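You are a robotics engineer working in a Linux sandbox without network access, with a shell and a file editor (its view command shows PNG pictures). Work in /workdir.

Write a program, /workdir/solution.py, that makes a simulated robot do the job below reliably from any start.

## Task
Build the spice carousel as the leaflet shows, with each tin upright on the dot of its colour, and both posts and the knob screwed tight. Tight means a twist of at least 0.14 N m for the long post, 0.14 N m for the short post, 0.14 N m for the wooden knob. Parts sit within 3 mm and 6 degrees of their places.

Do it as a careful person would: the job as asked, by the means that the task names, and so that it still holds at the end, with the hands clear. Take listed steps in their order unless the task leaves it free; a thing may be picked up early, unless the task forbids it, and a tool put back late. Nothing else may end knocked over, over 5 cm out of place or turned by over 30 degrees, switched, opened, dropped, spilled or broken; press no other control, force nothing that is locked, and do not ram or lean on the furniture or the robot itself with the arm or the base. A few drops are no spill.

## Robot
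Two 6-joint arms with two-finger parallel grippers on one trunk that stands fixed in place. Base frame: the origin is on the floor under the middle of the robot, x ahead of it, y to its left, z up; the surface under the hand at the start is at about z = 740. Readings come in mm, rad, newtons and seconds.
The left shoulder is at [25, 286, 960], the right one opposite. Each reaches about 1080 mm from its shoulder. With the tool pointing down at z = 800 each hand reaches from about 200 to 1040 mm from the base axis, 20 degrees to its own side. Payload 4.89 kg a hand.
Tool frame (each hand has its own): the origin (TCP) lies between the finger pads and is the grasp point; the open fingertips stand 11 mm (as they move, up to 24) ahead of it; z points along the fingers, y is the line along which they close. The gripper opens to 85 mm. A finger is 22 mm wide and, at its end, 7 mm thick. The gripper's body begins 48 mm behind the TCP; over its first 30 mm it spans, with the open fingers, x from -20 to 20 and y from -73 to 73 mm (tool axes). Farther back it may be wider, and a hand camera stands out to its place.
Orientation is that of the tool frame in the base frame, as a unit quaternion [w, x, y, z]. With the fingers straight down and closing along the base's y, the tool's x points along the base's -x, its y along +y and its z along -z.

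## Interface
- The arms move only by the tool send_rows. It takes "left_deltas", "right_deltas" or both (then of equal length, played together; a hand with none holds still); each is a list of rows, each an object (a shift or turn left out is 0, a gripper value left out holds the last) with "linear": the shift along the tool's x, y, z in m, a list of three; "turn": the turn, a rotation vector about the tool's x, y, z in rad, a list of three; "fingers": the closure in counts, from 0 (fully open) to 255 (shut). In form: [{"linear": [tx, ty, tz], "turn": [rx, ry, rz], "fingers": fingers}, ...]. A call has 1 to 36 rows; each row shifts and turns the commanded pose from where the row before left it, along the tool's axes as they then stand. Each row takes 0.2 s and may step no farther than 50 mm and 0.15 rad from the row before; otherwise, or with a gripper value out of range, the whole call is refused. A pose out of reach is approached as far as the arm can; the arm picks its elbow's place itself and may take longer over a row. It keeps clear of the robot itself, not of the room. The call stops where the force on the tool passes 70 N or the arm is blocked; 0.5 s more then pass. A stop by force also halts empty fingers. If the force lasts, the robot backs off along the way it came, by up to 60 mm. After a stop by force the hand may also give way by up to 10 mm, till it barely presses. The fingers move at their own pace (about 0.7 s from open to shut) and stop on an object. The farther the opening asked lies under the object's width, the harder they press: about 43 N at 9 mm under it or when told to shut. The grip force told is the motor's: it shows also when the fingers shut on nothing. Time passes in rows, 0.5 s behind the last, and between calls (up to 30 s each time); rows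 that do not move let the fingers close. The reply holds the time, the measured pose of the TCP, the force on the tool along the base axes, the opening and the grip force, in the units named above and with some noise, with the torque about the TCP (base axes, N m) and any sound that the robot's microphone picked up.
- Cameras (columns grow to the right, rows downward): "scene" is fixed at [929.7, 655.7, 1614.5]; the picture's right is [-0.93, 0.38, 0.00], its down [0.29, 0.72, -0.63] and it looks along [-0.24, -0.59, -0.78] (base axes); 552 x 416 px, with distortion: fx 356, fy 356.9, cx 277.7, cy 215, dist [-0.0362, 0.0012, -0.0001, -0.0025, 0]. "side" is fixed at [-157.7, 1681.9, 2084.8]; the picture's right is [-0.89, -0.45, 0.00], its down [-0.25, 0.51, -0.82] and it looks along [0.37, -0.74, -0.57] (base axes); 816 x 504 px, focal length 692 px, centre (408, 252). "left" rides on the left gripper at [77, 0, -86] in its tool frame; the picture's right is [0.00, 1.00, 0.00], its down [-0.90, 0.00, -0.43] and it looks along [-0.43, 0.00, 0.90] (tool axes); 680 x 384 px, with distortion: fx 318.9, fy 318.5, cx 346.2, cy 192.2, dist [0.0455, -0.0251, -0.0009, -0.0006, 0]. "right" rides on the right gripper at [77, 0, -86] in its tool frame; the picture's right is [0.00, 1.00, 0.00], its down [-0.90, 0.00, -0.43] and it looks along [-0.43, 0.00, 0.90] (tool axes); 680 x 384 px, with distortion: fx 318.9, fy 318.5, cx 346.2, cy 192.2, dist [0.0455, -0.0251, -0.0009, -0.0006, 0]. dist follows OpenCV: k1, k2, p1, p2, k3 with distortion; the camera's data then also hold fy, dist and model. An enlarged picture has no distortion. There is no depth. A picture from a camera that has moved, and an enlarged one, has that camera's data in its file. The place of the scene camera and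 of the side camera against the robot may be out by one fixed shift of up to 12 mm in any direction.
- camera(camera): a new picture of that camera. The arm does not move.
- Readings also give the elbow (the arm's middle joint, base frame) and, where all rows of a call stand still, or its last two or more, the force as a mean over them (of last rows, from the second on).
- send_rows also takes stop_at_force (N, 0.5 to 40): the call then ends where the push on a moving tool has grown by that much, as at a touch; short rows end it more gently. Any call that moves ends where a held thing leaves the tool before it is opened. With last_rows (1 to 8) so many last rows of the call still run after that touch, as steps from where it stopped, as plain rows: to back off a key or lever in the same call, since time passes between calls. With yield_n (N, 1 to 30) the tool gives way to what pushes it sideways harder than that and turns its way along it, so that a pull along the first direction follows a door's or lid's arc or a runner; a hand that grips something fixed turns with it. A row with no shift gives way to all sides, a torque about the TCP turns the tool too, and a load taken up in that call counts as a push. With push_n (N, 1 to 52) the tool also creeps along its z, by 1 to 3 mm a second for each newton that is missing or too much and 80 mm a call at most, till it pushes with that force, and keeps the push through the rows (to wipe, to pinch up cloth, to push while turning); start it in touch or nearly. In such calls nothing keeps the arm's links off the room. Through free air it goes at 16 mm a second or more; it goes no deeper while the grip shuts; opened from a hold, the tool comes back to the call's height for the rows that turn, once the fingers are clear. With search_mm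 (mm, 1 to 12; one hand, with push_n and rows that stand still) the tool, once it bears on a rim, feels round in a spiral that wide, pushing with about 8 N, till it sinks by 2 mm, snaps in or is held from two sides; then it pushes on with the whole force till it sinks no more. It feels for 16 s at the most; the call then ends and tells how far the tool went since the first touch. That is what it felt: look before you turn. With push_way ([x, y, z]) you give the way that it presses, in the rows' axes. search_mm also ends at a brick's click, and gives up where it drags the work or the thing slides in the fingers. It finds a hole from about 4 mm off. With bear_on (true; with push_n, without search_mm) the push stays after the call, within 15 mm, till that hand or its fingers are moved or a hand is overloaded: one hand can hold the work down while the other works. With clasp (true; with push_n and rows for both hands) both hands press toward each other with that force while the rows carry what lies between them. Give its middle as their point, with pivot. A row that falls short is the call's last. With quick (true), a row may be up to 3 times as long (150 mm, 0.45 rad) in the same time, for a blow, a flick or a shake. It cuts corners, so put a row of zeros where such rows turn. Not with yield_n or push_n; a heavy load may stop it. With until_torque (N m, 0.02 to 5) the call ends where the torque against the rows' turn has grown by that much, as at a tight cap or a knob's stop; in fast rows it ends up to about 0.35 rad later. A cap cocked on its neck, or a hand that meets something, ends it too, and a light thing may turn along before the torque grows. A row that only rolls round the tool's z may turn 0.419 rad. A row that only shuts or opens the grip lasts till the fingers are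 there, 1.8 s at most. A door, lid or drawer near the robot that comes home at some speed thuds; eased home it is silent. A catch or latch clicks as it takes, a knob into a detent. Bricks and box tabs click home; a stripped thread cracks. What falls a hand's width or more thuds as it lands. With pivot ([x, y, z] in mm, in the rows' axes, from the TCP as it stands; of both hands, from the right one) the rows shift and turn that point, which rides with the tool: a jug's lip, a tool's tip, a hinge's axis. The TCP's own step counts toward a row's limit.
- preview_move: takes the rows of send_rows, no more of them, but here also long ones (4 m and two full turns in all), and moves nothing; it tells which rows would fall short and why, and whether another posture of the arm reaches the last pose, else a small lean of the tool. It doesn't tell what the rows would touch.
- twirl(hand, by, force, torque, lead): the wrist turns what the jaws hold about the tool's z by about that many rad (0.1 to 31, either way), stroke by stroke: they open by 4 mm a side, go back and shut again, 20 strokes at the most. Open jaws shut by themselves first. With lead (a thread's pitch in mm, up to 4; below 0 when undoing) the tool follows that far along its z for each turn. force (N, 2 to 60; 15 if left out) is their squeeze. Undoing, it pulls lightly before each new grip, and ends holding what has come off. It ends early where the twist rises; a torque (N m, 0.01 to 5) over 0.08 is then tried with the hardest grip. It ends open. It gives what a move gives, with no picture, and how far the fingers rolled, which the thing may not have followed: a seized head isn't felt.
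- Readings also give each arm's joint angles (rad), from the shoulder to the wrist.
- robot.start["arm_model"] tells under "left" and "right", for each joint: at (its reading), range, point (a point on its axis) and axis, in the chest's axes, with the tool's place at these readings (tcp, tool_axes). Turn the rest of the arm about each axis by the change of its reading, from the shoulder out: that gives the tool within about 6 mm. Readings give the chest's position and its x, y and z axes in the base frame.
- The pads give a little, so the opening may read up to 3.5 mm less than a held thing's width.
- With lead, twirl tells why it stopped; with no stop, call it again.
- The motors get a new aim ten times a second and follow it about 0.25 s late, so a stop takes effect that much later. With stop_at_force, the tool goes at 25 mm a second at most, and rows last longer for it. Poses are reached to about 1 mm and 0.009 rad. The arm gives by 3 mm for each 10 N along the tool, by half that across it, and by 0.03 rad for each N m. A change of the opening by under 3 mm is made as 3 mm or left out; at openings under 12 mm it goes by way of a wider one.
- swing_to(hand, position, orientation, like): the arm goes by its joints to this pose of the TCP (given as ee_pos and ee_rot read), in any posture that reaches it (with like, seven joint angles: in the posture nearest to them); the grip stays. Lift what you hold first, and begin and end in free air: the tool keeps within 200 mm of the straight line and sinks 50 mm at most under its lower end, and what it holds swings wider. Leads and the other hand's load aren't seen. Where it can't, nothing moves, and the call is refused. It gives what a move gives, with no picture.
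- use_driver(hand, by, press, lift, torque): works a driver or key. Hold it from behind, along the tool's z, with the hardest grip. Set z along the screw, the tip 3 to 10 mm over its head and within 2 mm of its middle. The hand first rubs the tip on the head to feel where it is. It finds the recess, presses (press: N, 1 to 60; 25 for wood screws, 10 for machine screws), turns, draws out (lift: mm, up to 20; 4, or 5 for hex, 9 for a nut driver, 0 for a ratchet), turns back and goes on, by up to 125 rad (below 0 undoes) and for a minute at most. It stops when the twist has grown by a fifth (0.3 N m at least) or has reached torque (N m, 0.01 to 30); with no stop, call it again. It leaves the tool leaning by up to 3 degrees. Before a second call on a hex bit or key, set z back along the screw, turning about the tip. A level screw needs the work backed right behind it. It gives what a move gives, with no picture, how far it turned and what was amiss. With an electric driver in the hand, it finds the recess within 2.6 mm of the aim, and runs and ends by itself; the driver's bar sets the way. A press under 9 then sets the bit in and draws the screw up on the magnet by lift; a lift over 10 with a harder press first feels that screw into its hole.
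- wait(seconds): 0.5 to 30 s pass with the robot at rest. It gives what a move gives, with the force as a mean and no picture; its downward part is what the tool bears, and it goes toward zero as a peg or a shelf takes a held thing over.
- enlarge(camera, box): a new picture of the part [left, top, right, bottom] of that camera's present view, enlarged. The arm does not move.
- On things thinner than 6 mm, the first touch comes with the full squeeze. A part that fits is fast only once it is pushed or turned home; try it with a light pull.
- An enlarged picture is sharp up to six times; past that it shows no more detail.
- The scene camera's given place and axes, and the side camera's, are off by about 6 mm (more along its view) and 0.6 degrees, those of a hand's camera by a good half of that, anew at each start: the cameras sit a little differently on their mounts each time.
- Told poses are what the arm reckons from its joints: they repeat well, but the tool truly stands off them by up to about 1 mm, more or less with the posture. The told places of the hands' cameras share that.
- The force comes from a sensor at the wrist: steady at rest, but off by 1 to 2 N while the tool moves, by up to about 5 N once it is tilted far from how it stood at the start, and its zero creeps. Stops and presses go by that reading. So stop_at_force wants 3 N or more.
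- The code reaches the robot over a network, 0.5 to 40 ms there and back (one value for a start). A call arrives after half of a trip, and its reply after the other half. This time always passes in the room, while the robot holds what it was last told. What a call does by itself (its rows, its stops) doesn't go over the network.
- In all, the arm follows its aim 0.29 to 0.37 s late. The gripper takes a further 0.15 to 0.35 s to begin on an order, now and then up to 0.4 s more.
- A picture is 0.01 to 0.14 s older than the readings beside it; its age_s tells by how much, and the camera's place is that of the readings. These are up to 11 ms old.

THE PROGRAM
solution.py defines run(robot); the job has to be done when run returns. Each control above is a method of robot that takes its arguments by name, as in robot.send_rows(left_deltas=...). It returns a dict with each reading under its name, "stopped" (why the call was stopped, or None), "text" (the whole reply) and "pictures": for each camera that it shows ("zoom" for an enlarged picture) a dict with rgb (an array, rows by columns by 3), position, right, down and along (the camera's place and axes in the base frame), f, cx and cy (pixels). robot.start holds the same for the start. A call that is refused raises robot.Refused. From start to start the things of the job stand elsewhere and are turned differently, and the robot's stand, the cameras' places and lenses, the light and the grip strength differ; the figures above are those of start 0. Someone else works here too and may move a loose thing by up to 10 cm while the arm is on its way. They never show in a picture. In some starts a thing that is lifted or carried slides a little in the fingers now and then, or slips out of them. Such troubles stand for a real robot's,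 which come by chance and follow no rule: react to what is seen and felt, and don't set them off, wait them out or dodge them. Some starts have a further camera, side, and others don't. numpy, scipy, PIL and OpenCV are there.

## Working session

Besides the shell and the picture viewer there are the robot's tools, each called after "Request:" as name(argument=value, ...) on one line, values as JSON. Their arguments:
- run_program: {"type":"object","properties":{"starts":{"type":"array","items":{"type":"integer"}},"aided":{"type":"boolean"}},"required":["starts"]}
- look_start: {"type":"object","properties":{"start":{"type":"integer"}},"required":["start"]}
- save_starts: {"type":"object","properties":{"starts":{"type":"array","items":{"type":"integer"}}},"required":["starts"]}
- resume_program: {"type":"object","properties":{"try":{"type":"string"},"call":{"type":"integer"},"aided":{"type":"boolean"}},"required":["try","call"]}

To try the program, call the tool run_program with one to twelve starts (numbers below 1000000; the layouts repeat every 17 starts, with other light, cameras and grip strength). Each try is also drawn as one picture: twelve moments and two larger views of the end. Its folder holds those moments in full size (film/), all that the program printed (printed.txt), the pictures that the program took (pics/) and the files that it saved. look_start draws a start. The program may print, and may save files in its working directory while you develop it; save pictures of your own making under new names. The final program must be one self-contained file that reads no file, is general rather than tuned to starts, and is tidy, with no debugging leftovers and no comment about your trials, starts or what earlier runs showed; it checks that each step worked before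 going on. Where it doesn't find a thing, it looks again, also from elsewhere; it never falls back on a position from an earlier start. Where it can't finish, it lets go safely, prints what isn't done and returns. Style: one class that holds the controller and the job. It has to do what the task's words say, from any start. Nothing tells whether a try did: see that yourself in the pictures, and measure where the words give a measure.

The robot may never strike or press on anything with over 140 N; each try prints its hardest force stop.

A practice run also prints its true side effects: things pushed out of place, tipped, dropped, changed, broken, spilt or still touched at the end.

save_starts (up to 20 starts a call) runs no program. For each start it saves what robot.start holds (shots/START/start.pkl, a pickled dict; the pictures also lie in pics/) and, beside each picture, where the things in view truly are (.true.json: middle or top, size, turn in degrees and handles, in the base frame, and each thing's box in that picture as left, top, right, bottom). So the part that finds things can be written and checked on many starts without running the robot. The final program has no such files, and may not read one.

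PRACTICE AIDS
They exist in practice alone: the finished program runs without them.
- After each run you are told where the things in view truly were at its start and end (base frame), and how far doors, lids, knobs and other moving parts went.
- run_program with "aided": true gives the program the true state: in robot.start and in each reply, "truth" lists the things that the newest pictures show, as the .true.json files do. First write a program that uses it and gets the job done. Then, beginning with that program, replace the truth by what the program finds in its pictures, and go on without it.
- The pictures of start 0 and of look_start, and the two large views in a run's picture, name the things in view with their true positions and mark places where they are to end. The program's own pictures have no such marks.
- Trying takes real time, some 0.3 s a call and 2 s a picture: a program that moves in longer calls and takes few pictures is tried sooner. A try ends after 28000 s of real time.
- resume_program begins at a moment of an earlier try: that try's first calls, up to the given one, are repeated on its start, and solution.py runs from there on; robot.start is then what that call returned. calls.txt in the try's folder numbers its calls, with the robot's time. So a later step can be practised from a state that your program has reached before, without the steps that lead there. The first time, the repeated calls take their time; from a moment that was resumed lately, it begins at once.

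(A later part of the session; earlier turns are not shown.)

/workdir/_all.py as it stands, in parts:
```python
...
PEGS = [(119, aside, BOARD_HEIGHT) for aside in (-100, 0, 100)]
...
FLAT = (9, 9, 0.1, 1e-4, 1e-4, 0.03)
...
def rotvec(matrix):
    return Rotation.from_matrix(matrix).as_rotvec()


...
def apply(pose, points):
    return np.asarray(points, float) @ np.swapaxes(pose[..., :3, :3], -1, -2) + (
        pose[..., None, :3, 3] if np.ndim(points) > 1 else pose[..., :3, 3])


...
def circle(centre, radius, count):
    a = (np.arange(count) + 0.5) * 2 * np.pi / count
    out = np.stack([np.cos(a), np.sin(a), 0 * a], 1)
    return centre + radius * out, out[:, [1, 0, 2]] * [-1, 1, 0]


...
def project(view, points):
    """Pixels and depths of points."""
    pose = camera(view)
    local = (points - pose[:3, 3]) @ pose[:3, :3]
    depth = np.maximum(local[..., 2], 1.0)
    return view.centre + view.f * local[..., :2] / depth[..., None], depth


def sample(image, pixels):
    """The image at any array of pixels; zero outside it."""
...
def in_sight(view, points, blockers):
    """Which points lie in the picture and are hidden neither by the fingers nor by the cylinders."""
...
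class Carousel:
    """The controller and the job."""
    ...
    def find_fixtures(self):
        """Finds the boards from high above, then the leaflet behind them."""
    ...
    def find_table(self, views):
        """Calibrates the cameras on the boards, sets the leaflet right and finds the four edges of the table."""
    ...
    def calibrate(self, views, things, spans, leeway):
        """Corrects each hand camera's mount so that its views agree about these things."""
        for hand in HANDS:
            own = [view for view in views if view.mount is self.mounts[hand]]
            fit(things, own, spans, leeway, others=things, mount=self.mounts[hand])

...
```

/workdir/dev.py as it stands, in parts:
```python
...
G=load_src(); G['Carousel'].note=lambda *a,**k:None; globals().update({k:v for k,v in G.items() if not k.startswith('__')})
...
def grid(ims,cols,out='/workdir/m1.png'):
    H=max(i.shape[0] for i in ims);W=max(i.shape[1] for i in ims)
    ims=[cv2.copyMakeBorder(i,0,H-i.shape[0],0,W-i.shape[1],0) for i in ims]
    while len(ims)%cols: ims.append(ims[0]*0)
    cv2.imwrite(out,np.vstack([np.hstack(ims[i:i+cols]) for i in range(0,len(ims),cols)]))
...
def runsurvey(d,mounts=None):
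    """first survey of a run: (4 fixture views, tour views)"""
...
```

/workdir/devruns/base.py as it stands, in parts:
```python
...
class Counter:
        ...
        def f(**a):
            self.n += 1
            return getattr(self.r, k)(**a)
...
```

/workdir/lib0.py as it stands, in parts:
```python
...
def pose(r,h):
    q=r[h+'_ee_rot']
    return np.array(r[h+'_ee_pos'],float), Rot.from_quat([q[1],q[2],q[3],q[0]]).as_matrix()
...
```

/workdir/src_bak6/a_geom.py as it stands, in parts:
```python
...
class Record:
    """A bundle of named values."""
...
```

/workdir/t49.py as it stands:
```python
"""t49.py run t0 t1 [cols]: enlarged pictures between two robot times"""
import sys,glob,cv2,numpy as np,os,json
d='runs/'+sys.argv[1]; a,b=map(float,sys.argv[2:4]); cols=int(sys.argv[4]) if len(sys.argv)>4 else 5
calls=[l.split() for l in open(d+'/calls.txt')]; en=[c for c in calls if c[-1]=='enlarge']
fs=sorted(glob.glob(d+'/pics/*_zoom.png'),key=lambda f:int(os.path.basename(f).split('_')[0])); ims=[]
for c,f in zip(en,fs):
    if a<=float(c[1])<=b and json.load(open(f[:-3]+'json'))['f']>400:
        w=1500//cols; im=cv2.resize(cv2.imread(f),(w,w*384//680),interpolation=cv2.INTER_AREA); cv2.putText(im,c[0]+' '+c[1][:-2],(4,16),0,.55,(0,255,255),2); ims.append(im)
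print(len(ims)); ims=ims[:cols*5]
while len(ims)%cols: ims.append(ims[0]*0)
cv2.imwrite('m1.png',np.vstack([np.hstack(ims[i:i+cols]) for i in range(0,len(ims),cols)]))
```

```bash
cd /workdir && sed -n 1620,1910p solution.py
```

```text
        tries = [Record(kind=part.kind, pose=part.pose)]
        tries += peaks(part.kind, slid, likeness(part.kind, [view], slid, 1), 8, 3, 0.995)
        leeway = (2, 0.6, 2, 0.004, 0.05, 0.004 if is_round(part.kind) else 0.05)
        for attempt in tries:
            fit([attempt], [view], (2, 1.5, 1, 0.7, 0.5), leeway, tool[:3, :3])
            attempt.score = agreement([attempt], [view], (), 0.5)
        best = max(tries, key=lambda attempt: attempt.score + 0.05 * (attempt is tries[0]))
        part.pose, load.pose = best.pose, np.linalg.inv(tool) @ best.pose

    def way_down(self, goal, lift):
        """How the held part is set down at a goal."""
        load = self.load
        return self.leaving(load.hand, load.part, Record(pose=np.linalg.inv(load.pose), width=load.width), goal, lift)

    def carry_over(self, goal, lift):
        """Carries the held part over a goal; gives the tool pose that sets it there and the opening that lets it go."""
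        load, way = self.load, self.way_down(goal, lift)
        if np.isinf(way.cost):
            raise Trouble(f'the {title(load.part.name)} cannot be set down as it is held')
        self.travel(load.hand, shifted(way.tool, lift * Z))
        aim = way.tool @ load.pose
        self.measure_load()
        return aim @ np.linalg.inv(load.pose), way.opening

    def let_go(self, opening, lift):
        """Opens the fingers and lifts the hand off the part."""
        load, self.load = self.load, None
        load.part.pose = self.tool(load.hand) @ load.pose
        self.set_fingers(load.hand, opening)
        self.rise(load.hand, lift)

    def set_down(self, goal):
        """Sets the held part down on the table or a board."""
        hand = self.load.hand
        tool, opening = self.carry_over(goal, 30)
        if self.glide(hand, shifted(tool, 7 * Z), 3, stop_at_force=5):
            raise Trouble(f'there is something under the {title(self.load.part.name)}')
        self.glide(hand, shifted(tool, -6 * Z), 1, stop_at_force=4)
        self.let_go(opening, 35)

    def recheck(self, mate):
        """Makes sure that the mate has stayed.

        A carrier blocks its own hand's view, so the other hand looks then; that far view is coarse and is heeded once.
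        """
        hand, poses, before = self.load.hand, [part.pose for part in self.built], mate.pose
        own, other = is_round(self.load.part.kind), HANDS[1 - HANDS.index(hand)]
        view = self.picture(hand) if own else self.picture(other, middle(mate), extent(mate.kind))
        score = self.measure_mate(mate, [view], *(((2, 1.5, 1, 0.7), 1) if own else ((4, 3, 2, 1.5), 2)))
        moved = score < 0.35 or np.linalg.norm((mate.pose - before)[:2, 3]) > (6 if own else 12)
        if moved and (own or self.load.part.kind not in self.warned):
            self.warned.add(self.load.part.kind)
            raise Trouble(f'the {mate.kind} has been moved')
        for part, pose in zip(self.built, [] if own else poses):
            part.pose = pose

    def insert(self, tool, depth):
        """Lowers the held part till it bears with the tool within a depth of its goal; if it sticks, it feels round."""
        hand, name, above, force = self.load.hand, title(self.load.part.name), np.inf, 5
        for _ in range(9):
            stopped = self.glide(hand, shifted(tool, -9 * Z), 1.5, stop_at_force=force)
            if not stopped or not self.grasps(hand, self.load.width):
                raise Trouble(f'the {name} found nothing to rest on')
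            before, above, force = above, self.tool(hand)[2, 3] - tool[2, 3], 8
            if above < depth:
                return
            if above > before - 1.5:
                here = self.tool(hand)
                self.send(hand, here[None], still=4, push_n=10, search_mm=4, push_way=(-here[2, :3]).tolist())
                tool, above, force = shifted(tool, (self.tool(hand) - tool)[:3, 3] * [1, 1, 0]), np.inf, 5
        raise Trouble(f'the {name} does not go home')

    def twirl(self, hand, kind):
        """Runs what is between the fingers down its thread."""
        left = 2 * np.pi * (SCREWED[kind] + 0.75)
        for _ in range(5):
            self.call('twirl', hand=hand, by=min(left, 30), lead=THREAD.pitch, force=15, torque=0.06)
            left -= self.now['fingers rolled']
            if self.now['stopped'] or left < 0.5:
                return

    def fit_part(self, mate, height):
        """Brings the held part to its seat."""
        hand, part = self.load.hand, self.load.part
        seat, lift = seat_of(part.name, mate, height), HOLDS[part.kind].entry + 14
        tool, opening = self.carry_over(seat, lift)
        axis, base = self.load.pose[:3, 2:].T
        if part.kind in SCREWED and (abs(axis[0]) > 0.045 or abs(base[0] - base[2] * axis[0] / axis[2]) > 2):
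            raise Trouble(f'the {part.name} has slid askew in the fingers')
        self.recheck(mate)
        tool = shifted(tool, (seat_of(part.name, mate, height) - seat)[:3, 3])
        self.glide(hand, shifted(tool, (lift - 8) * Z), 4)
        self.settle(hand, shifted(tool, (lift - 8) * Z))
        self.insert(tool, 2.5 + thread_length(part.kind))
        if part.kind in SCREWED:
            self.twirl(hand, part.kind)
        self.let_go(opening, lift)
        part.pose, part.mate, part.seen_by, part.sure = levelled(part), mate, hand, False

    def wrench(self, hand, count):
        """The force on a tool at rest and the torque about the vertical, as the mean of so many readings."""
        readings = [dict(self.call('wait', seconds=0.5)) for _ in range(count)]
        return np.mean([[*now[hand + '_mean force'], now[hand + '_torque'][2]] for now in readings], 0)

    def tighten(self, part):
        """Turns a screwed part in small steps, giving way to side forces, till its twist is well over what is asked."""
        hand = part.seen_by
        takes = [(self.taking(hand, part, grip, part.pose), grip) for grip in grips(part.kind) if grip.lean == 0]
        take, grip = min(takes, key=lambda pair: pair[0].cost + pair[1].cost)
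        if np.isinf(take.cost):
            raise Trouble(f'the {hand} hand cannot reach the {part.name}')
        self.reach_for(hand, part, take)
        for _ in range(3):
            zero, felt = self.wrench(hand, 5), [np.zeros(4)]
            self.set_fingers(hand, grip.width - SQUEEZE)
            tight = False
            while len(felt) < 26 and not tight:
                tool = self.tool(hand)
                turned = about(frame(np.eye(3), tool[:3, 3]), -0.03) @ tool
                self.send(hand, shifted(turned, 0.08 * felt[-1][:3])[None], still=1)
                felt.append(self.wrench(hand, 2) - zero)
                tight = felt[-1][3] + felt[-2][3] > 2 * THREAD.aim or felt[-1][3] > 1.4 * THREAD.aim
            tight = tight or np.mean(felt[-6:], 0)[3] > THREAD.least
            if not tight:
                self.twirl(hand, part.kind)
            self.set_fingers(hand, take.opening)
            if tight:
                print(f'The {part.name} is tight at {np.mean(felt[-2:], 0)[3]:.2f} N m.')
                self.rise(hand, 35)
                return
            self.glide(hand, take.tool, 10)
        raise Trouble(f'the {part.name} does not come tight')

    # The job

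    def check_mate(self, hand, mate):
        """Measures the foot or a carrier from close by."""
        near = self.close_views(hand, mate)
        self.find_mate(mate, near, 9)
        score = self.measure_mate(mate, near, (3, 2, 1.5, 1, 0.7, 0.5))
        if score < 0.35:
            raise Trouble(f'the {mate.kind} is not where it was')
        mate.seen_by = hand
        return near

    def verify(self, part, height):
        """Makes sure that a part sits in its place."""
        nearer = min(HANDS, key=lambda hand: np.linalg.norm(self.arms[hand].base - middle(part)))
        hand = part.seen_by = part.seen_by or nearer
        near = self.check_mate(hand, part.mate) if is_round(part.kind) else self.close_views(hand, part)
        seat = seat_of(part.name, part.mate, height)
        fit([part], near, (3, 2, 1.5, 1, 0.7, 0.5), (2, 2, 3, 0.02, 0.02, 0.05), others=self.parts)
        score, off = agreement([part], near, self.parts, 0.7), (part.pose - seat)[:3, 3]
        seated = np.hypot(*off[:2]) < 6 and abs(off[2]) < 5 + thread_length(part.kind)
        if score < 0.3 or not seated or angle(part.pose[:3, 2], Z) > 0.1:
            self.built = without(self.built, part)
            raise Trouble(f'the {title(part.name)} does not sit in its place')
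        part.pose, part.sure = part.pose if part.kind == 'tin' else levelled(part), True

    def check_tins(self, hand):
        """Makes sure that the tins that have been fitted still stand on their dots."""
        for carrier in [part for part in self.built if not is_round(part.kind)]:
            views = []
            for tin in self.group(carrier)[1:]:
                for pose in self.viewpoints(hand, tin) if self.shown(tin, views) < 100 else ():
                    self.open_at(hand, pose)
                    views.append(self.picture(hand))
            if views:
                self.find_mate(carrier, views, 3)
                self.measure_mate(carrier, views, (3, 2, 1.2))
                strays = self.find_strays(carrier, views)
                if strays:
                    raise Trouble(f'the {title(strays[0].name)} has left its dot')

    def uncover(self, mate):
        """Takes off again a carrier that has been fitted over this one."""
        if mate.kind != 'large carrier' or all(part.kind != 'small carrier' for part in self.built):
            return
        top = self.built[-1]
        for _ in range(3 if top.kind == 'small carrier' else 0):
            move = self.plan(top, None, 0)
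            if np.isinf(move.cost):
                break
            if top.seen_by == move.hand:
                self.pick(move)
                self.rise(move.hand, 25)
                return self.set_down(move.goal)
            self.inspect(move.hand, top)
        raise Trouble('the small carrier is in the way')

    def bring(self, name, mate, height):
        """Brings a part to its seat, by way of free spots if need be, and returns it."""
        loose = [part for part in self.loose_parts() if part.name == name]
        if not loose:
            raise Trouble(f'the {title(name)} is not in sight')
        part = min(loose, key=lambda part: np.linalg.norm(middle(part) - middle(mate)))
        moves = 0
        for _ in range(18):
            move = self.next_move(part, seat_of(name, mate, height), moves)
            if move.direct and mate.seen_by != move.hand:
                self.check_mate(move.hand, mate)
            if move.part.seen_by != move.hand:
                self.inspect(move.hand, move.part)
                continue
            self.pick(move)
            if move.direct:
                self.fit_part(mate, height)
                return part
            self.set_down(move.goal)
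            moves += move.part is part
        raise Trouble(f'the {title(name)} could not be brought to its place')

    def do_step(self, step):
        """Does what is left of one of the leaflet's steps."""
        name, mate, height = step
        part = next((part for part in self.built if part.step == step), None)
        if part is None:
            mate = next(part for part in self.built if part.name == mate)
            self.uncover(mate)
            part = self.bring(name, mate, height)
            part.step = step
            self.built.append(part)
        self.verify(part, height)
        if name in SCREWED:
            self.tighten(part)
        if name in ('ring', 'small carrier', 'knob'):
            self.check_tins(part.seen_by)
        self.todo.remove(step)

    def free_hands(self):
        """Sets down what a hand still holds, and lifts the hand clear."""
        load = self.load
        if load and not self.grasps(load.hand, load.width):
            self.parts = without(self.parts, load.part)
            self.load = load = None
        if self.busy:
            self.rise(self.busy, 70)
        if load:
            self.measure_load()
            stops = self.rests(load.part)[:12]
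            goals = [pose for _, pose in stops + self.layings(load.hand, load.part, stops[:4])] + [load.origin]
            goals = [goal for goal in goals if np.isfinite(self.way_down(goal, 30).cost)]
            if not goals:
                raise Trouble(f'there is no free spot for the {title(load.part.name)}')
            self.set_down(goals[self.setbacks % 2 % len(goals)])

    def persist(self):
        """Does the next step; after trouble it frees the hands, finds everything anew and tries again."""
        self.failures = []
        for attempt in range(7):
            try:
                if attempt or not self.built:
                    self.free_hands()
                    self.survey()
                return self.do_step(self.todo[0])
            except Trouble as trouble:
                why, *lost = trouble.args
                print(f'Setback with the {title(self.todo[0][0])}: {why}.')
                self.setbacks += 1
                self.parts = without(self.parts, *without(lost, *self.built))
                if self.setbacks > 30:
                    break
        raise Trouble(why)

    def withdraw(self):
        """Lets go of anything that is still held, on whatever is below it if need be, and draws both hands back."""
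        with suppress(Trouble):
            self.free_hands()
        with suppress(Trouble):
            if self.load:
                hand, tool = self.load.hand, self.tool(self.load.hand)
                self.glide(hand, shifted(tool, (self.level - tool[2, 3]) * Z), 5, stop_at_force=4)
                self.let_go(self.load.width + 10, 60)
        for hand in HANDS:
            with suppress(Trouble):
                self.park(hand)

    def build(self):
        """Follows the leaflet and tells how far it got."""
        try:
            while self.todo:
                self.persist()
            print('The carousel is built, and both posts and the knob are tight.')
        except Trouble as trouble:
            print(f'Stopped: {trouble.args[0]}. Not done:', ', '.join(title(step[0]) for step in self.todo))
        finally:
            self.withdraw()


def run(robot):
    Carousel(robot).build()
```

```bash
cd /workdir && cat > t51.py <<'E'
from dev import *
import sys
G['SHAPES']['peg']=Record(drums=[(0,12,4)],rims=[(4,12)])
ims=[]
for run in sys.argv[1:]:
    d='runs/'+run; START=pickle.load(open('shots/0/start.pkl','rb')); c=Carousel(Record(start=START)); a,vs=runsurvey(d,c.mounts)
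    q=[[v] for v in a]; c.look=lambda *x:q.pop(0); c.find_fixtures(); c.find_table(vs)
    c.calibrate(vs,c.fixtures[:2],(3,2,1.5),FLAT)
    b=[f for f in c.fixtures if f.kind=='tin board'][0]; print(run,b.pose[:3,3],np.degrees(rotvec(b.pose[:3,:3])))
    xs=np.arange(-165,165,.5); 
    for z in (9,):
        acc=[]
        for v in vs:
            pts=apply(b.pose,np.stack(np.meshgrid(xs,xs,[z],indexing='ij'),-1)[:,:,0].reshape(-1,3))
            im=sample(v.rgb/v.white,project(v,pts.reshape(len(xs),len(xs),3))[0]); ok=in_sight(v,pts,()).reshape(len(xs),len(xs))
            im[~ok]=np.nan; acc.append(im)
        im=np.nan_to_num(np.nanmedian(acc,0)); im=np.clip(im*220,0,255).astype(np.uint8)[:,:,::-1].copy()
        for p in PEGS: cv2.circle(im,(int((p[1]+165)*2),int((p[0]+165)*2)),7,(0,255,0),1)
        cv2.rectangle(im,(32,32),(628,628),(0,255,255),1)
        ims.append(im[440:])
grid(ims,2)
E
export OMP_NUM_THREADS=1 OPENBLAS_NUM_THREADS=1; python t51.py 040_start203 040_start204 040_start205 040_start206 040_start207 040_start208 2>&1 | grep -v Warn
```

```text
040_start203 [ 673.56 -228.59  739.99] [-0.  -0.   0.1]
040_start204 [ 775.05 -282.21  740.04] [-0.   -0.    0.35]
040_start205 [723.84 -81.56 740.03] [ 0.   -0.    0.12]
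040_start206 [ 823.51 -178.57  740.03] [-0.   -0.    0.16]
040_start207 [ 674.21 -134.94  740.02] [-0.  -0.   0.1]
040_start208 [ 622.21 -130.96  740.02] [-0.   -0.    0.12]
```

View /workdir/m1.png

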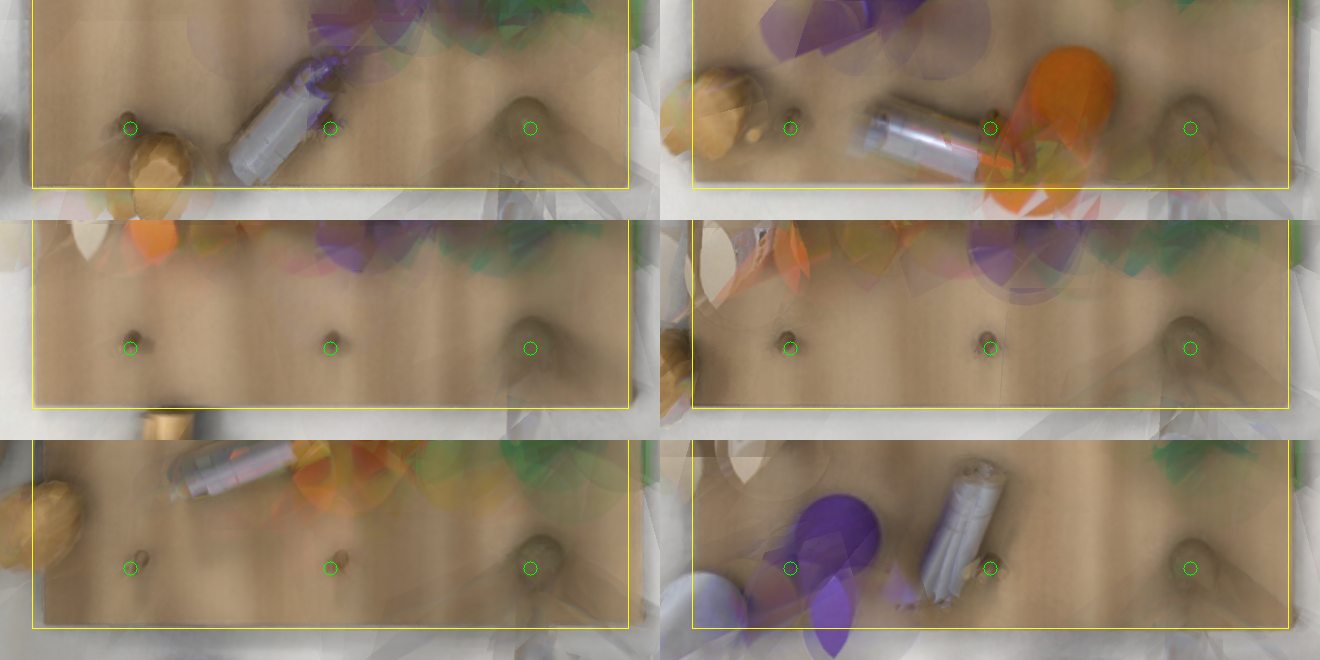

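```bash
cd /workdir && ls shots; python - <<'E'
import json,glob
for s in (16,0,1,2,3,4):
    f=glob.glob(f'shots/{s}/pics/*scene*.true.json')[0]
    j=json.load(open(f))
    t=j if isinstance(j,list) else j.get('things',j)
    print(s,[(x.get('name'),x.get('middle',x.get('top')),x.get('size'),x.get('turn')) for x in t if 'board' in str(x.get('name')) or 'tray' in str(x.get('name'))] )
print([x.get('name') for x in t])
E
```

```text
0
1
10
11
12
13
14
15
16
190
2
3
4
5
6
7
8
9
16 []
0 []
1 []
2 []
3 []
4 []
['carousel foot', 'bearing ring', 'red spice tin', 'yellow spice tin', 'green spice tin', 'blue spice tin', 'orange spice tin', 'purple spice tin', 'white spice tin', 'large carrier', 'bearing ring', 'pink spice tin', 'teal spice tin', 'brown spice tin', 'grey spice tin', 'beige spice tin']
```

```bash
cd /workdir && cat devruns/base.py; ls runs | tail -30; ls runs/039_start188 | head -20
```

```text
import pickle, time, os, sys, traceback
np.set_printoptions(precision=2, suppress=True, linewidth=200)
def pack(c, v):
    return dict(rgb=v.rgb.astype(np.uint8), told=v.told, f=v.f, centre=v.centre, tool=v.tool, width=v.width, white=v.white,
                hand='left' if v.mount is c.mounts['left'] else 'right')
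def plain(c, o):
    if isinstance(o, Record):
        if hasattr(o, 'rgb'): return pack(c, o)
        return {k: plain(c, v) for k, v in vars(o).items() if k not in ('mate', 'views')}
    if isinstance(o, (list, tuple)): return [plain(c, v) for v in o]
    if isinstance(o, dict): return {k: plain(c, v) for k, v in o.items()}
    return o
class Counter:
    def __init__(self, robot): self.r, self.n, self.start, self.Refused = robot, 0, robot.start, robot.Refused
    def __getattr__(self, k):
        def f(**a):
            self.n += 1
            return getattr(self.r, k)(**a)
        return f
def diff(a, b, axes=np.eye(3)):
    return '%s %.1fdeg' % (((middle(Record(kind=a.kind, pose=b)) - middle(a)) @ axes).round(1), np.degrees(angle(a.pose[:3, 2], b[:3, 2])))
class Dev(Carousel):
    k = 0
    keep = ('inspect', 'load', 'mate', 'hover', 'verify', 'label', 'tins')
    def say(self, *a): print('[%d %.0fs]' % (self.robot.n, self.now['t']), *a, file=open('log.txt', 'a'), flush=True)
    def note(self, what, **d):
        D = Record(**d); self.k += 1; hand = d.get('hand')
        if what == 'plan': self.say('plan', D.part.name, D.move.hand, (D.move.grip.lean, D.move.grip.width, round(D.move.grip.cost, 1)), 'direct' if D.move.direct else D.move.goal[:3, 3], 'cost %.1f open %.0f room %.1f' % (D.move.cost, D.move.take.opening, D.move.take.room))
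        elif what == 'inspect': self.say(' inspect', D.part.name, diff(D.part, D.best.pose), 'score %.2f' % D.best.score, 'at', middle(D.best), 'az %.3f' % D.best.pose[2, 2])
        elif what == 'hover':
            t = Record(kind=D.part.kind, pose=D.part.pose); fit([t], D.views, (2, 1.5, 1, .7, .5), (2, 2, .3, .002, .002, .002), others=[p for p in self.parts if p is not D.part])
            self.say(' hover %.2f' % agreement([D.part], D.views, self.parts, 1.5), diff(D.part, t.pose))
        elif what == 'closed': self.say(' closed w %.1f grip %.0f' % (self.width(hand), self.now[hand + '_grip_force']), 'F', self.now[hand + '_ft_force'])
        elif what == 'load': self.say(' load', *['%s s%.2f |' % (diff(D.part, t.pose, D.tool[:3, :3]), t.score) for t in D.tries])
        elif what == 'mate': self.say(' mate', D.part.name, (D.part.pose - D.before)[:3, 3], 'yaw %.1f' % np.degrees(rotvec(D.part.pose[:3, :3] @ D.before[:3, :3].T)[2]), 'score %.2f' % D.score, 'at', D.part.pose[:3, 3])
        elif what == 'found':
            if D.found: self.say(' found', *['%s %.2f %s %.2f;' % (p.name, p.score, middle(p).round(), p.pose[2, 2]) for p in D.found])
        elif what == 'verify': self.say(' verify', D.part.name, 'moved', diff(D.part, D.before), 'off seat', (D.part.pose - D.seat)[:3, 3], 'tilt %.1f' % np.degrees(angle(D.part.pose[:3, 2], Z)), 'score %.2f' % D.score)
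        elif what == 'label': self.say(' label', D.side)
        elif what in ('stayed', 'tins'): pass
        elif 'tool' in d: self.say(' ' + what, (self.tool(hand) - D.tool)[:3, 3], 'F', self.now[hand + '_ft_force'], 'T', self.now[hand + '_torque'], 'w', self.width(hand), (self.now['stopped'] or '')[:90])
        else: self.say(what, d)
        if what in self.keep:
            pickle.dump(plain(self, dict(d, what=what, mounts=self.mounts, parts=self.parts, fixtures=self.fixtures)), open('n%03d_%s.pkl' % (self.k, what), 'wb'))
    def save(self, tag):
        idx = lambda p: None if p is None else [q is p for q in self.parts].index(True)
        st = dict(parts=[dict(plain(self, p), mate=idx(getattr(p, 'mate', None))) for p in self.parts], built=[idx(p) for p in self.built], fixtures=plain(self, self.fixtures),
                  mounts=self.mounts, offsets=self.offsets, arms=plain(self, self.arms), lenses=plain(self, self.lenses), tours=self.tours, todo=self.todo, unread=self.unread, busy=self.busy, n=self.robot.n, k=self.k,
                  load=self.load and dict(vars(self.load), part=idx(self.load.part)))
        pickle.dump(st, open('state_%s.pkl' % tag, 'wb')); self.say('saved', tag)
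    def persist(self):
        super().persist(); i = len(STEPS) - len(self.todo) - 1; self.save(str(i + 1))
        if self.setbacks > 16 or i >= getattr(self, 'last', 99): raise Trouble('too many setbacks')
    @classmethod
    def restore(cls, robot, f):
        st = pickle.load(open(f, 'rb')); c = cls.__new__(cls); c.robot, c.now = Counter(robot), dict(robot.start); c.robot.n = st['n']; c.k = st['k']
        c.parts = [Record(**p) for p in st['parts']]
        for p in c.parts: p.mate = None if p.mate is None else c.parts[p.mate]
        c.built = [c.parts[i] for i in st['built']]; c.fixtures = [Record(**p) for p in st['fixtures']]; c.mounts = st['mounts']; c.offsets = st['offsets']
        c.arms = {h: Record(**a) for h, a in st['arms'].items()}; c.level = 740.; c.tours = st['tours']; c.todo = st.get('todo'); c.unread = st['unread']; c.busy = st['busy']; c.setbacks = 0; c.failures = []; c.warned = set()
        c.lenses = {h: Record(**l, mount=c.mounts[h], size=np.array(l['rgb'].shape[1::-1])) for h, l in st['lenses'].items()}
        c.load = st['load'] and Record(**dict(st['load'], part=c.parts[st['load']['part']]))
        return c
031_start188
032_start188
034_start190
035_start1
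035_start12
035_start15
035_start3
035_start5
035_start6
035_start7
035_start9
036_start1
036_start12
036_start15
036_start5
037_start1
037_start12
037_start15
037_start5
038_start15
039_start15
039_start188
039_start190
039_start5
040_start203
040_start204
040_start205
040_start206
040_start207
040_start208
calls.txt
film
film.png
log.txt
n010_mate.pkl
n011_inspect.pkl
n013_hover.pkl
n025_mate.pkl
n026_inspect.pkl
n028_hover.pkl
n030_load.pkl
n031_mate.pkl
n034_mate.pkl
n035_verify.pkl
n037_inspect.pkl
n039_hover.pkl
n041_load.pkl
n042_mate.pkl
n045_verify.pkl
n047_inspect.pkl
```

```bash
cd /workdir && cat > t52.py <<'E'
from dev import *
for d in sorted(glob.glob('runs/0[23]*')):
    fs=sorted(glob.glob(d+'/n*_inspect.pkl'))
    for f in fs[:6]:
        try: n=pickle.load(open(f,'rb'))
        except Exception as e: continue
        if n['part']['kind']=='long post':
            b=[x for x in n['fixtures'] if x['kind']=='tin board'][0]['pose']; p=n['best']['pose']
            print(d,'post in board',(np.linalg.inv(b)@p)[:3,3],'az %.3f'%p[2,2],'board',b[:3,3],'yaw %.2f'%np.degrees(rotvec(b[:3,:3])[2]), 'post', p[:3,3]); break
E
export OMP_NUM_THREADS=1 OPENBLAS_NUM_THREADS=1; python t52.py 2>&1 | tail -50
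```

```text
runs/022_start124 post in board [113.74  97.47  10.49] az 1.000 board [ 773.82 -227.71  739.99] yaw -0.06 post [ 887.65 -130.35  750.47]
runs/022_start127 post in board [115.54  97.02  11.25] az 1.000 board [ 622.59 -276.8   739.99] yaw -0.10 post [ 738.31 -179.98  751.24]
runs/022_start132 post in board [115.43  92.64  11.4 ] az 1.000 board [ 623.91 -172.88  740.  ] yaw -0.09 post [739.49 -80.43 751.39]
runs/024_start137 post in board [116.79  99.29   9.32] az 1.000 board [721.21 -81.02 740.01] yaw 0.02 post [837.97  18.3  749.33]
runs/024_start139 post in board [114.8  100.54  10.6 ] az 1.000 board [ 673.8  -129.46  739.98] yaw -0.02 post [788.63 -28.96 750.58]
runs/024_start140 post in board [116.01 100.39  10.78] az 1.000 board [ 622.62 -128.89  739.98] yaw 0.04 post [738.56 -28.41 750.77]
runs/024_start142 post in board [116.12 100.04  10.36] az 1.000 board [ 672.22 -280.24  740.04] yaw 0.04 post [ 788.26 -180.12  750.39]
runs/024_start143 post in board [115.83  98.79   9.06] az 1.000 board [ 771.84 -178.95  739.98] yaw 0.01 post [887.65 -80.14 749.04]
runs/024_start144 post in board [115.93  99.78  10.72] az 1.000 board [ 621.96 -278.8   740.03] yaw 0.03 post [ 737.84 -178.95  750.75]
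runs/024_start149 post in board [115.14  98.89  10.79] az 1.000 board [ 622.47 -179.61  740.04] yaw -0.01 post [737.64 -80.75 750.83]
runs/024_start151 post in board [114.35 100.66  10.17] az 1.000 board [823.38 -79.52 740.04] yaw 0.04 post [937.65  21.23 750.21]
runs/025_start158 post in board [115.68  99.15  10.21] az 1.000 board [ 773.23 -229.52  740.  ] yaw -0.03 post [ 888.97 -130.44  750.21]
runs/025_start162 post in board [115.21  99.93  10.97] az 1.000 board [ 722.7  -130.17  740.02] yaw 0.04 post [837.84 -30.17 751.  ]
runs/025_start163 post in board [115.62 100.43  10.55] az 1.000 board [ 721.67 -180.35  740.03] yaw 0.03 post [837.23 -79.86 750.58]
runs/025_start164 post in board [115.9  100.3   10.84] az 1.000 board [ 720.95 -129.57  740.08] yaw 0.06 post [836.75 -29.16 750.93]
runs/025_start165 post in board [115.02  99.42   9.93] az 1.000 board [ 672.33 -229.87  740.03] yaw -0.02 post [ 787.38 -130.5   749.96]
runs/025_start167 post in board [115.75  98.94  10.49] az 1.000 board [ 722.16 -129.01  740.04] yaw 0.13 post [837.68 -29.81 750.53]
runs/025_start169 post in board [116.76 100.09  10.4 ] az 1.000 board [ 671.87 -229.31  740.01] yaw 0.07 post [ 788.51 -129.08  750.42]
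runs/025_start172 post in board [116.19  99.08  10.93] az 1.000 board [ 822.47 -178.05  740.03] yaw 0.14 post [938.42 -78.69 750.96]
runs/026_start0 post in board [115.51 100.2   10.05] az 1.000 board [ 772.12 -280.05  740.07] yaw 0.06 post [ 887.52 -179.73  750.12]
runs/026_start10 post in board [115.67  99.    10.03] az 1.000 board [ 723.58 -178.71  739.99] yaw 0.02 post [839.21 -79.66 750.02]
runs/026_start13 post in board [115.08  99.64  10.37] az 1.000 board [ 622.68 -179.63  740.05] yaw 0.01 post [737.75 -79.98 750.42]
runs/026_start16 post in board [115.19  99.13  10.19] az 1.000 board [ 672.86 -228.35  739.95] yaw -0.03 post [ 788.09 -129.28  750.14]
runs/026_start2 post in board [115.83 100.77  10.76] az 1.000 board [ 822.65 -179.73  740.04] yaw 0.14 post [938.24 -78.69 750.81]
runs/026_start3 post in board [115.18 100.12   9.33] az 1.000 board [ 672.95 -129.05  739.96] yaw 0.03 post [788.07 -28.87 749.29]
runs/026_start6 post in board [115.66 100.15  10.37] az 1.000 board [ 671.73 -279.23  740.1 ] yaw 0.20 post [ 787.04 -178.68  750.47]
runs/026_start9 post in board [115.74 100.1   10.89] az 1.000 board [ 722.2  -129.74  740.08] yaw 0.06 post [837.84 -29.53 750.97]
runs/027_start1 post in board [114.85 101.97   9.83] az 1.000 board [723.12 -81.59 740.  ] yaw -0.08 post [838.1   20.24 749.83]
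runs/027_start11 post in board [115.91  99.49  10.24] az 1.000 board [ 722.75 -129.59  740.01] yaw 0.01 post [838.65 -30.09 750.25]
runs/027_start12 post in board [115.94  99.34  10.75] az 1.000 board [ 672.06 -227.99  739.99] yaw 0.09 post [ 787.84 -128.47  750.73]
runs/027_start14 post in board [115.25  99.51  10.26] az 1.000 board [ 722.92 -129.69  739.98] yaw -0.00 post [838.18 -30.19 750.25]
runs/027_start5 post in board [115.3  100.14  10.65] az 1.000 board [ 772.3  -229.8   740.03] yaw -0.01 post [ 887.62 -129.68  750.68]
runs/027_start8 post in board [115.35  99.54  10.88] az 1.000 board [ 623.28 -277.64  740.  ] yaw -0.05 post [ 738.71 -178.2   750.88]
runs/035_start12 post in board [116.06  99.05  10.31] az 1.000 board [ 672.11 -227.93  740.  ] yaw 0.13 post [ 787.95 -128.61  750.32]
runs/035_start15 post in board [115.66  97.57  10.4 ] az 1.000 board [821.24 -78.86 740.06] yaw 0.12 post [936.69  18.96 750.46]
runs/035_start6 post in board [115.72  99.91  10.01] az 1.000 board [ 671.64 -279.18  740.04] yaw 0.24 post [ 786.94 -178.78  750.06]
runs/035_start7 post in board [115.3  100.34  10.  ] az 1.000 board [ 772.63 -179.99  739.94] yaw -0.04 post [888.02 -79.74 749.94]
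runs/035_start9 post in board [115.74 100.05  10.76] az 1.000 board [ 722.18 -129.71  740.09] yaw 0.04 post [837.86 -29.59 750.85]
runs/036_start1 post in board [115.16 101.67  10.18] az 1.000 board [723.18 -81.57 739.99] yaw -0.08 post [838.49  19.94 750.17]
runs/036_start12 post in board [115.5   99.49  10.39] az 1.000 board [ 672.16 -228.17  739.99] yaw 0.10 post [ 787.5  -128.49  750.38]
runs/036_start15 post in board [115.3   97.45  10.38] az 1.000 board [821.24 -78.63 740.06] yaw 0.10 post [936.37  19.02 750.45]
runs/036_start5 post in board [115.44 100.21  10.35] az 1.000 board [ 772.34 -229.9   740.02] yaw 0.01 post [ 887.76 -129.68  750.37]
runs/037_start1 post in board [115.09 102.13  10.52] az 1.000 board [722.9  -81.9  739.97] yaw -0.10 post [838.17  20.03 750.5 ]
runs/037_start12 post in board [116.17  99.42  11.17] az 1.000 board [ 672.05 -227.98  740.01] yaw 0.11 post [ 788.02 -128.32  751.18]
runs/037_start15 post in board [115.38  97.17  10.42] az 1.000 board [821.28 -78.52 740.03] yaw 0.09 post [936.51  18.83 750.45]
runs/037_start5 post in board [115.26 100.18   9.95] az 1.000 board [ 772.18 -229.81  740.02] yaw 0.00 post [ 887.43 -129.62  749.97]
runs/039_start15 post in board [115.41  98.39  10.45] az 1.000 board [822.06 -78.86 740.11] yaw 0.15 post [937.21  19.84 750.57]
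runs/039_start188 post in board [115.98 100.22  10.74] az 1.000 board [722.35 -80.27 740.08] yaw 0.03 post [838.27  20.02 750.83]
runs/039_start190 post in board [115.8  100.43  10.41] az 1.000 board [ 672.46 -129.36  740.01] yaw 0.05 post [788.17 -28.83 750.42]
runs/039_start5 post in board [115.24 100.2   11.02] az 1.000 board [ 772.85 -230.5   740.06] yaw 0.03 post [ 888.04 -130.24  751.08]
```

```bash
cd /workdir && python - <<'E'
import re
calls=[l.split() for l in open('runs/040_start205/calls.txt')]
print(len(calls), calls[-1])
import glob,json,os
fs=sorted(glob.glob('runs/040_start205/pics/*_zoom.json'),key=lambda f:int(os.path.basename(f).split('_')[0]))
en=[c for c in calls if c[-1]=='enlarge']
s=''
for c,f in zip(en,fs):
    s+=('%s%s '%(c[1][:-2],'z' if json.load(open(f))['f']>400 else ''))
print(s)
E
```

```text
1291 ['1291', '2612.7', 's', 'send_rows']
2 7 12 19 22 25 30 34 38 43 45 48 51 58 60 65 69 73 78 81 84 86 133z 139z 142 142z 148 148z 156z 173z 173 198z 203z 208 208z 214 214z 219 237 237z 260z 265z 270 270z 276 276z 282 298 298 401z 406z 415 476z 481z 486 486z 491 491z 507z 532z 533 553z 558z 569z 575z 578 578z 584 584z 590z 610z 610 632z 638z 644 644z 650 650z 657z 675z 675 697z 702z 710 710z 716 716z 723z 743z 743 764z 770z 777 777z 782 782z 791z 807z 807 827z 831z 839 839z 844 844z 857z 873z 874 892z 898z 907 907z 913 913z 921z 941z 941 963z 968z 977 977z 982 982z 993z 1014z 1014 1039z 1044z 1048 1057 1063 1070 1075 1082 1092 1092z 1097 1098z 1106 1135 1137 1142 1146 1150 1155 1157 1160 1163 1175 1177 1182 1186 1190 1195 1197 1200 1203 1235z 1241z 1246 1247z 1252 1252z 1260 1291 1293 1298 1302 1306 1311 1314 1316 1319 1331 1333 1338 1342 1346 1351 1353 1356 1359 1389z 1394z 1400 1400z 1406 1406z 1415 1433 1433z 1456z 1462z 1472 1477 1479 1490 1492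 1497 1519 1519z 1525 1525z 1544z 1563z 1591 1591z 1596 1596z 1603z 1622z 1623 1726z 1732z 1740z 1818 1818z 1823 1823z 1832z 1855z 1855 1882z 1888z 1893 1893z 1899 1899z 1905z 1927z 1927 1947z 1952z 1958 1958z 1964 1964z 1969z 1990z 1990 2010z 2015z 2021 2021z 2026 2026z 2034z 2052z 2052 2070z 2077z 2085 2085z 2091 2091z 2097z 2118z 2118 2137z 2143z 2161 2161z 2167 2167z 2175z 2195z 2220 2220z 2225 2225z 2231z 2252z 2252 2448z 2455z 2463z 2541 2546 2548 2562 2569 2574 2579 2584 2589 2595 
```

View /workdir/runs/040_start205/film.png

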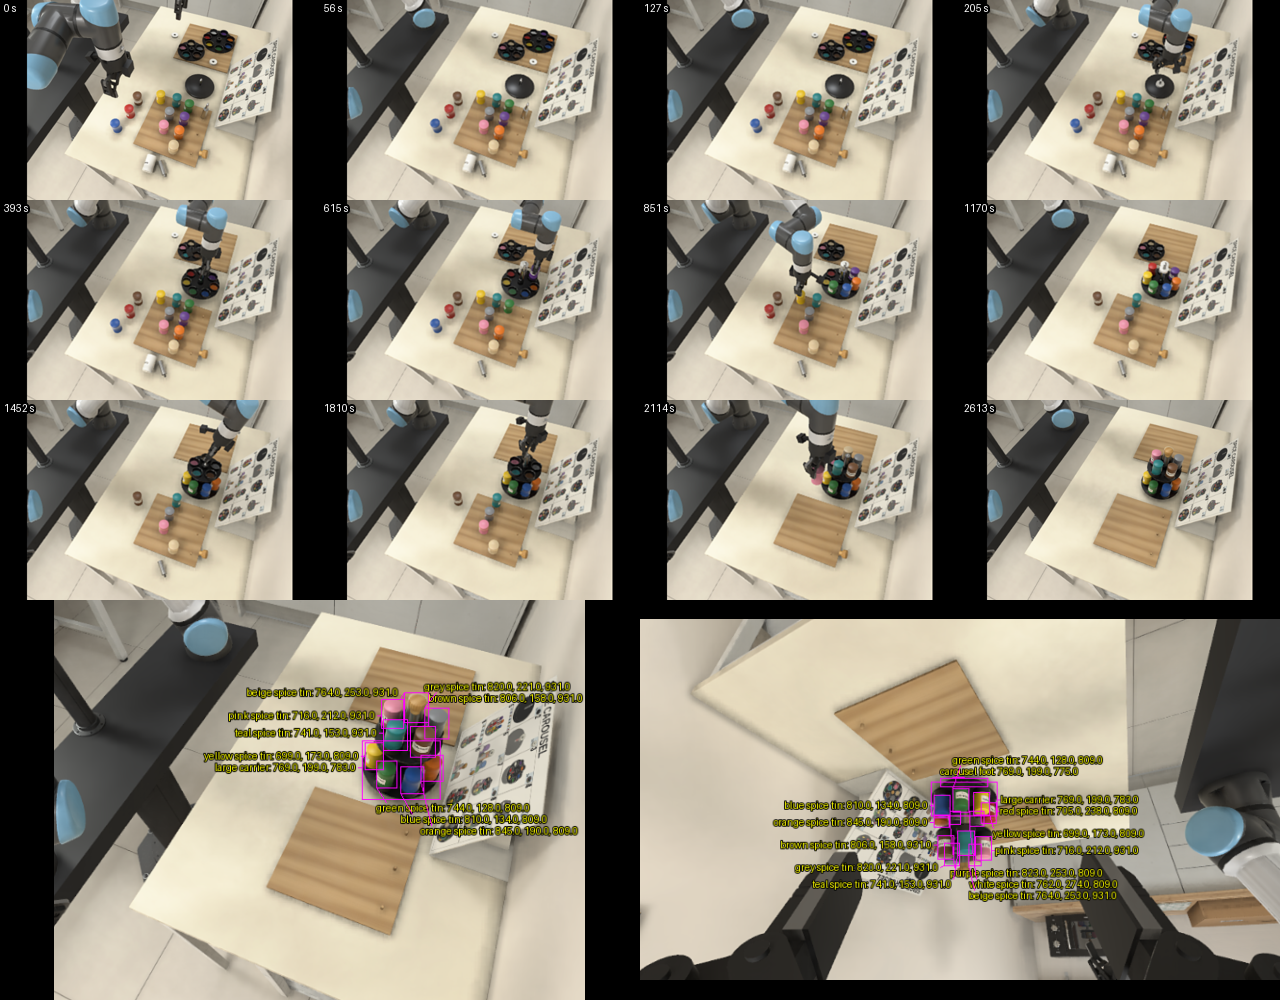

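```bash
cd /workdir && python t49.py 040_start205 1090 1440 4; awk '$2>1096 && $2<1136' runs/040_start205/calls.txt | tr '\n' ';'; echo;  awk '$2>1250 && $2<1292' runs/040_start205/calls.txt | tr '\n' ';'
```

```text
11
565 1097.9 s send_rows;566 1097.9 s enlarge;567 1098.0 s enlarge;568 1102.9 s send_rows;569 1103.0 s preview_move;570 1106.8 s send_rows;571 1106.8 s enlarge;572 1110.7 s send_rows;573 1111.9 s send_rows;574 1113.1 s send_rows;575 1114.3 s send_rows;576 1115.9 s send_rows;577 1118.0 s send_rows;578 1122.4 s send_rows;579 1122.4 s preview_move;580 1127.2 s send_rows;581 1129.2 s send_rows;582 1129.3 s preview_move;583 1135.1 s send_rows;584 1135.1 s enlarge;585 1135.2 s preview_move;
653 1252.7 s send_rows;654 1252.7 s enlarge;655 1252.8 s enlarge;656 1257.7 s send_rows;657 1257.7 s preview_move;658 1260.7 s send_rows;659 1260.8 s enlarge;660 1264.6 s send_rows;661 1265.8 s send_rows;662 1267.0 s send_rows;663 1268.2 s send_rows;664 1269.9 s send_rows;665 1272.0 s send_rows;666 1276.5 s send_rows;667 1276.5 s preview_move;668 1281.3 s send_rows;669 1283.3 s send_rows;670 1283.3 s preview_move;671 1290.9 s send_rows;672 1291.0 s enlarge;673 1291.0 s preview_move;
```

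View /workdir/m1.png

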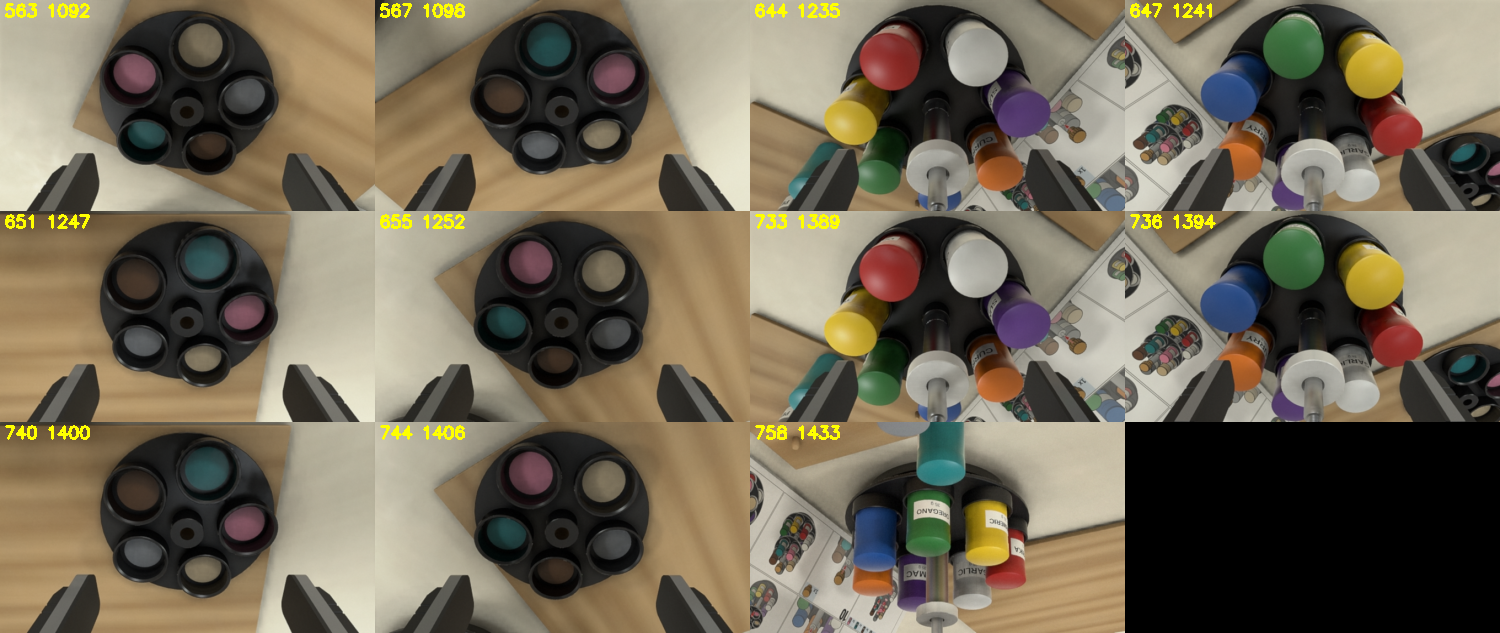

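```bash
cd /workdir && for r in 021 022 024 025 028 039 040; do grep -H "slipped" runs/${r}_*/printed.txt | sed 's/printed.txt://; s/Setback with //' | cut -c6-110; done; grep -h "plan small carrier" runs/0{24,25,39}_*/log.txt | cut -d']' -f2 | sort | uniq -c | sort -rn | head -20
```

```text
025_start172/the long post: the long post has slipped out of the fingers.
025_start172/the pink tin: the pink tin has slipped out of the fingers.
028_start194/the teal tin: the teal tin has slipped out of the fingers.
039_start15/the short post: the short post has slipped out of the fingers.
040_start205/the small carrier: the small carrier has slipped out of the fingers.
040_start205/the small carrier: the small carrier has slipped out of the fingers.
040_start208/the grey tin: the grey tin has slipped out of the fingers.
     14  plan small carrier left (15, 30, 1.5) direct cost 11.9 open 36 room 2.9
     12  plan small carrier left (15, 30, 1.5) direct cost 11.8 open 36 room 2.9
      8  plan small carrier left (0, 18, -2) direct cost 10.5 open 36 room 2.5
      6  plan small carrier left (0, 18, -2) direct cost 10.6 open 36 room 2.5
      1  plan small carrier left (15, 18, -2) direct cost 10.7 open 36 room 2.9
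      1  plan small carrier left (15, 18, -2) direct cost 10.6 open 36 room 2.9
```

```bash
cd /workdir && awk '$2>1405 && $2<1436' runs/040_start205/calls.txt | tr '\n' ';'; echo; python - <<'E'
import glob,json,os,cv2,numpy as np
d='runs/040_start205'
calls=[l.split() for l in open(d+'/calls.txt')]; en=[c for c in calls if c[-1]=='enlarge']
fs=sorted(glob.glob(d+'/pics/*_zoom.png'),key=lambda f:int(os.path.basename(f).split('_')[0]))
ims=[]
for c,f in zip(en,fs):
    if c[1] in('1106.8','1260.8') or 1414<float(c[1])<1416 or 1432<float(c[1])<1434:
        j=json.load(open(f[:-3]+'json')); print(c,np.round(j['position'],1),np.round(j['along'],3),np.round(j['right'],3))
        im=cv2.resize(cv2.imread(f),(680,384)); ims.append(im)
ims=ims[:4]
cv2.imwrite('m1.png',np.vstack([np.hstack(ims[:2]),np.hstack(ims[2:4])]))
E
```

```text
742 1406.3 s send_rows;743 1406.3 s enlarge;744 1406.4 s enlarge;745 1412.2 s send_rows;746 1412.2 s preview_move;747 1415.2 s send_rows;748 1415.2 s enlarge;749 1419.1 s send_rows;750 1420.3 s send_rows;751 1421.5 s send_rows;752 1422.7 s send_rows;753 1424.3 s send_rows;754 1427.3 s send_rows;755 1427.4 s preview_move;756 1433.2 s send_rows;757 1433.3 s enlarge;758 1433.6 s enlarge;759 1435.6 s send_rows;
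['571', '1106.8', 's', 'enlarge'] [604.  430.4 928.1] [ 0.187  0.002 -0.982] [0.    1.    0.002]
['659', '1260.8', 's', 'enlarge'] [603.7 430.7 929.2] [ 0.186  0.006 -0.982] [0.004 1.    0.007]
['748', '1415.2', 's', 'enlarge'] [603.8 432.5 929. ] [ 0.187  0.002 -0.982] [-0.003  1.     0.001]
['757', '1433.3', 's', 'enlarge'] [ 724.2  204.3 1089. ] [ 0.184 -0.027 -0.982] [0.153 0.988 0.001]
['758', '1433.6', 's', 'enlarge'] [ 400.5 -547.5 1229.6] [ 0.383  0.791 -0.478] [-0.9    0.437  0.002]
```

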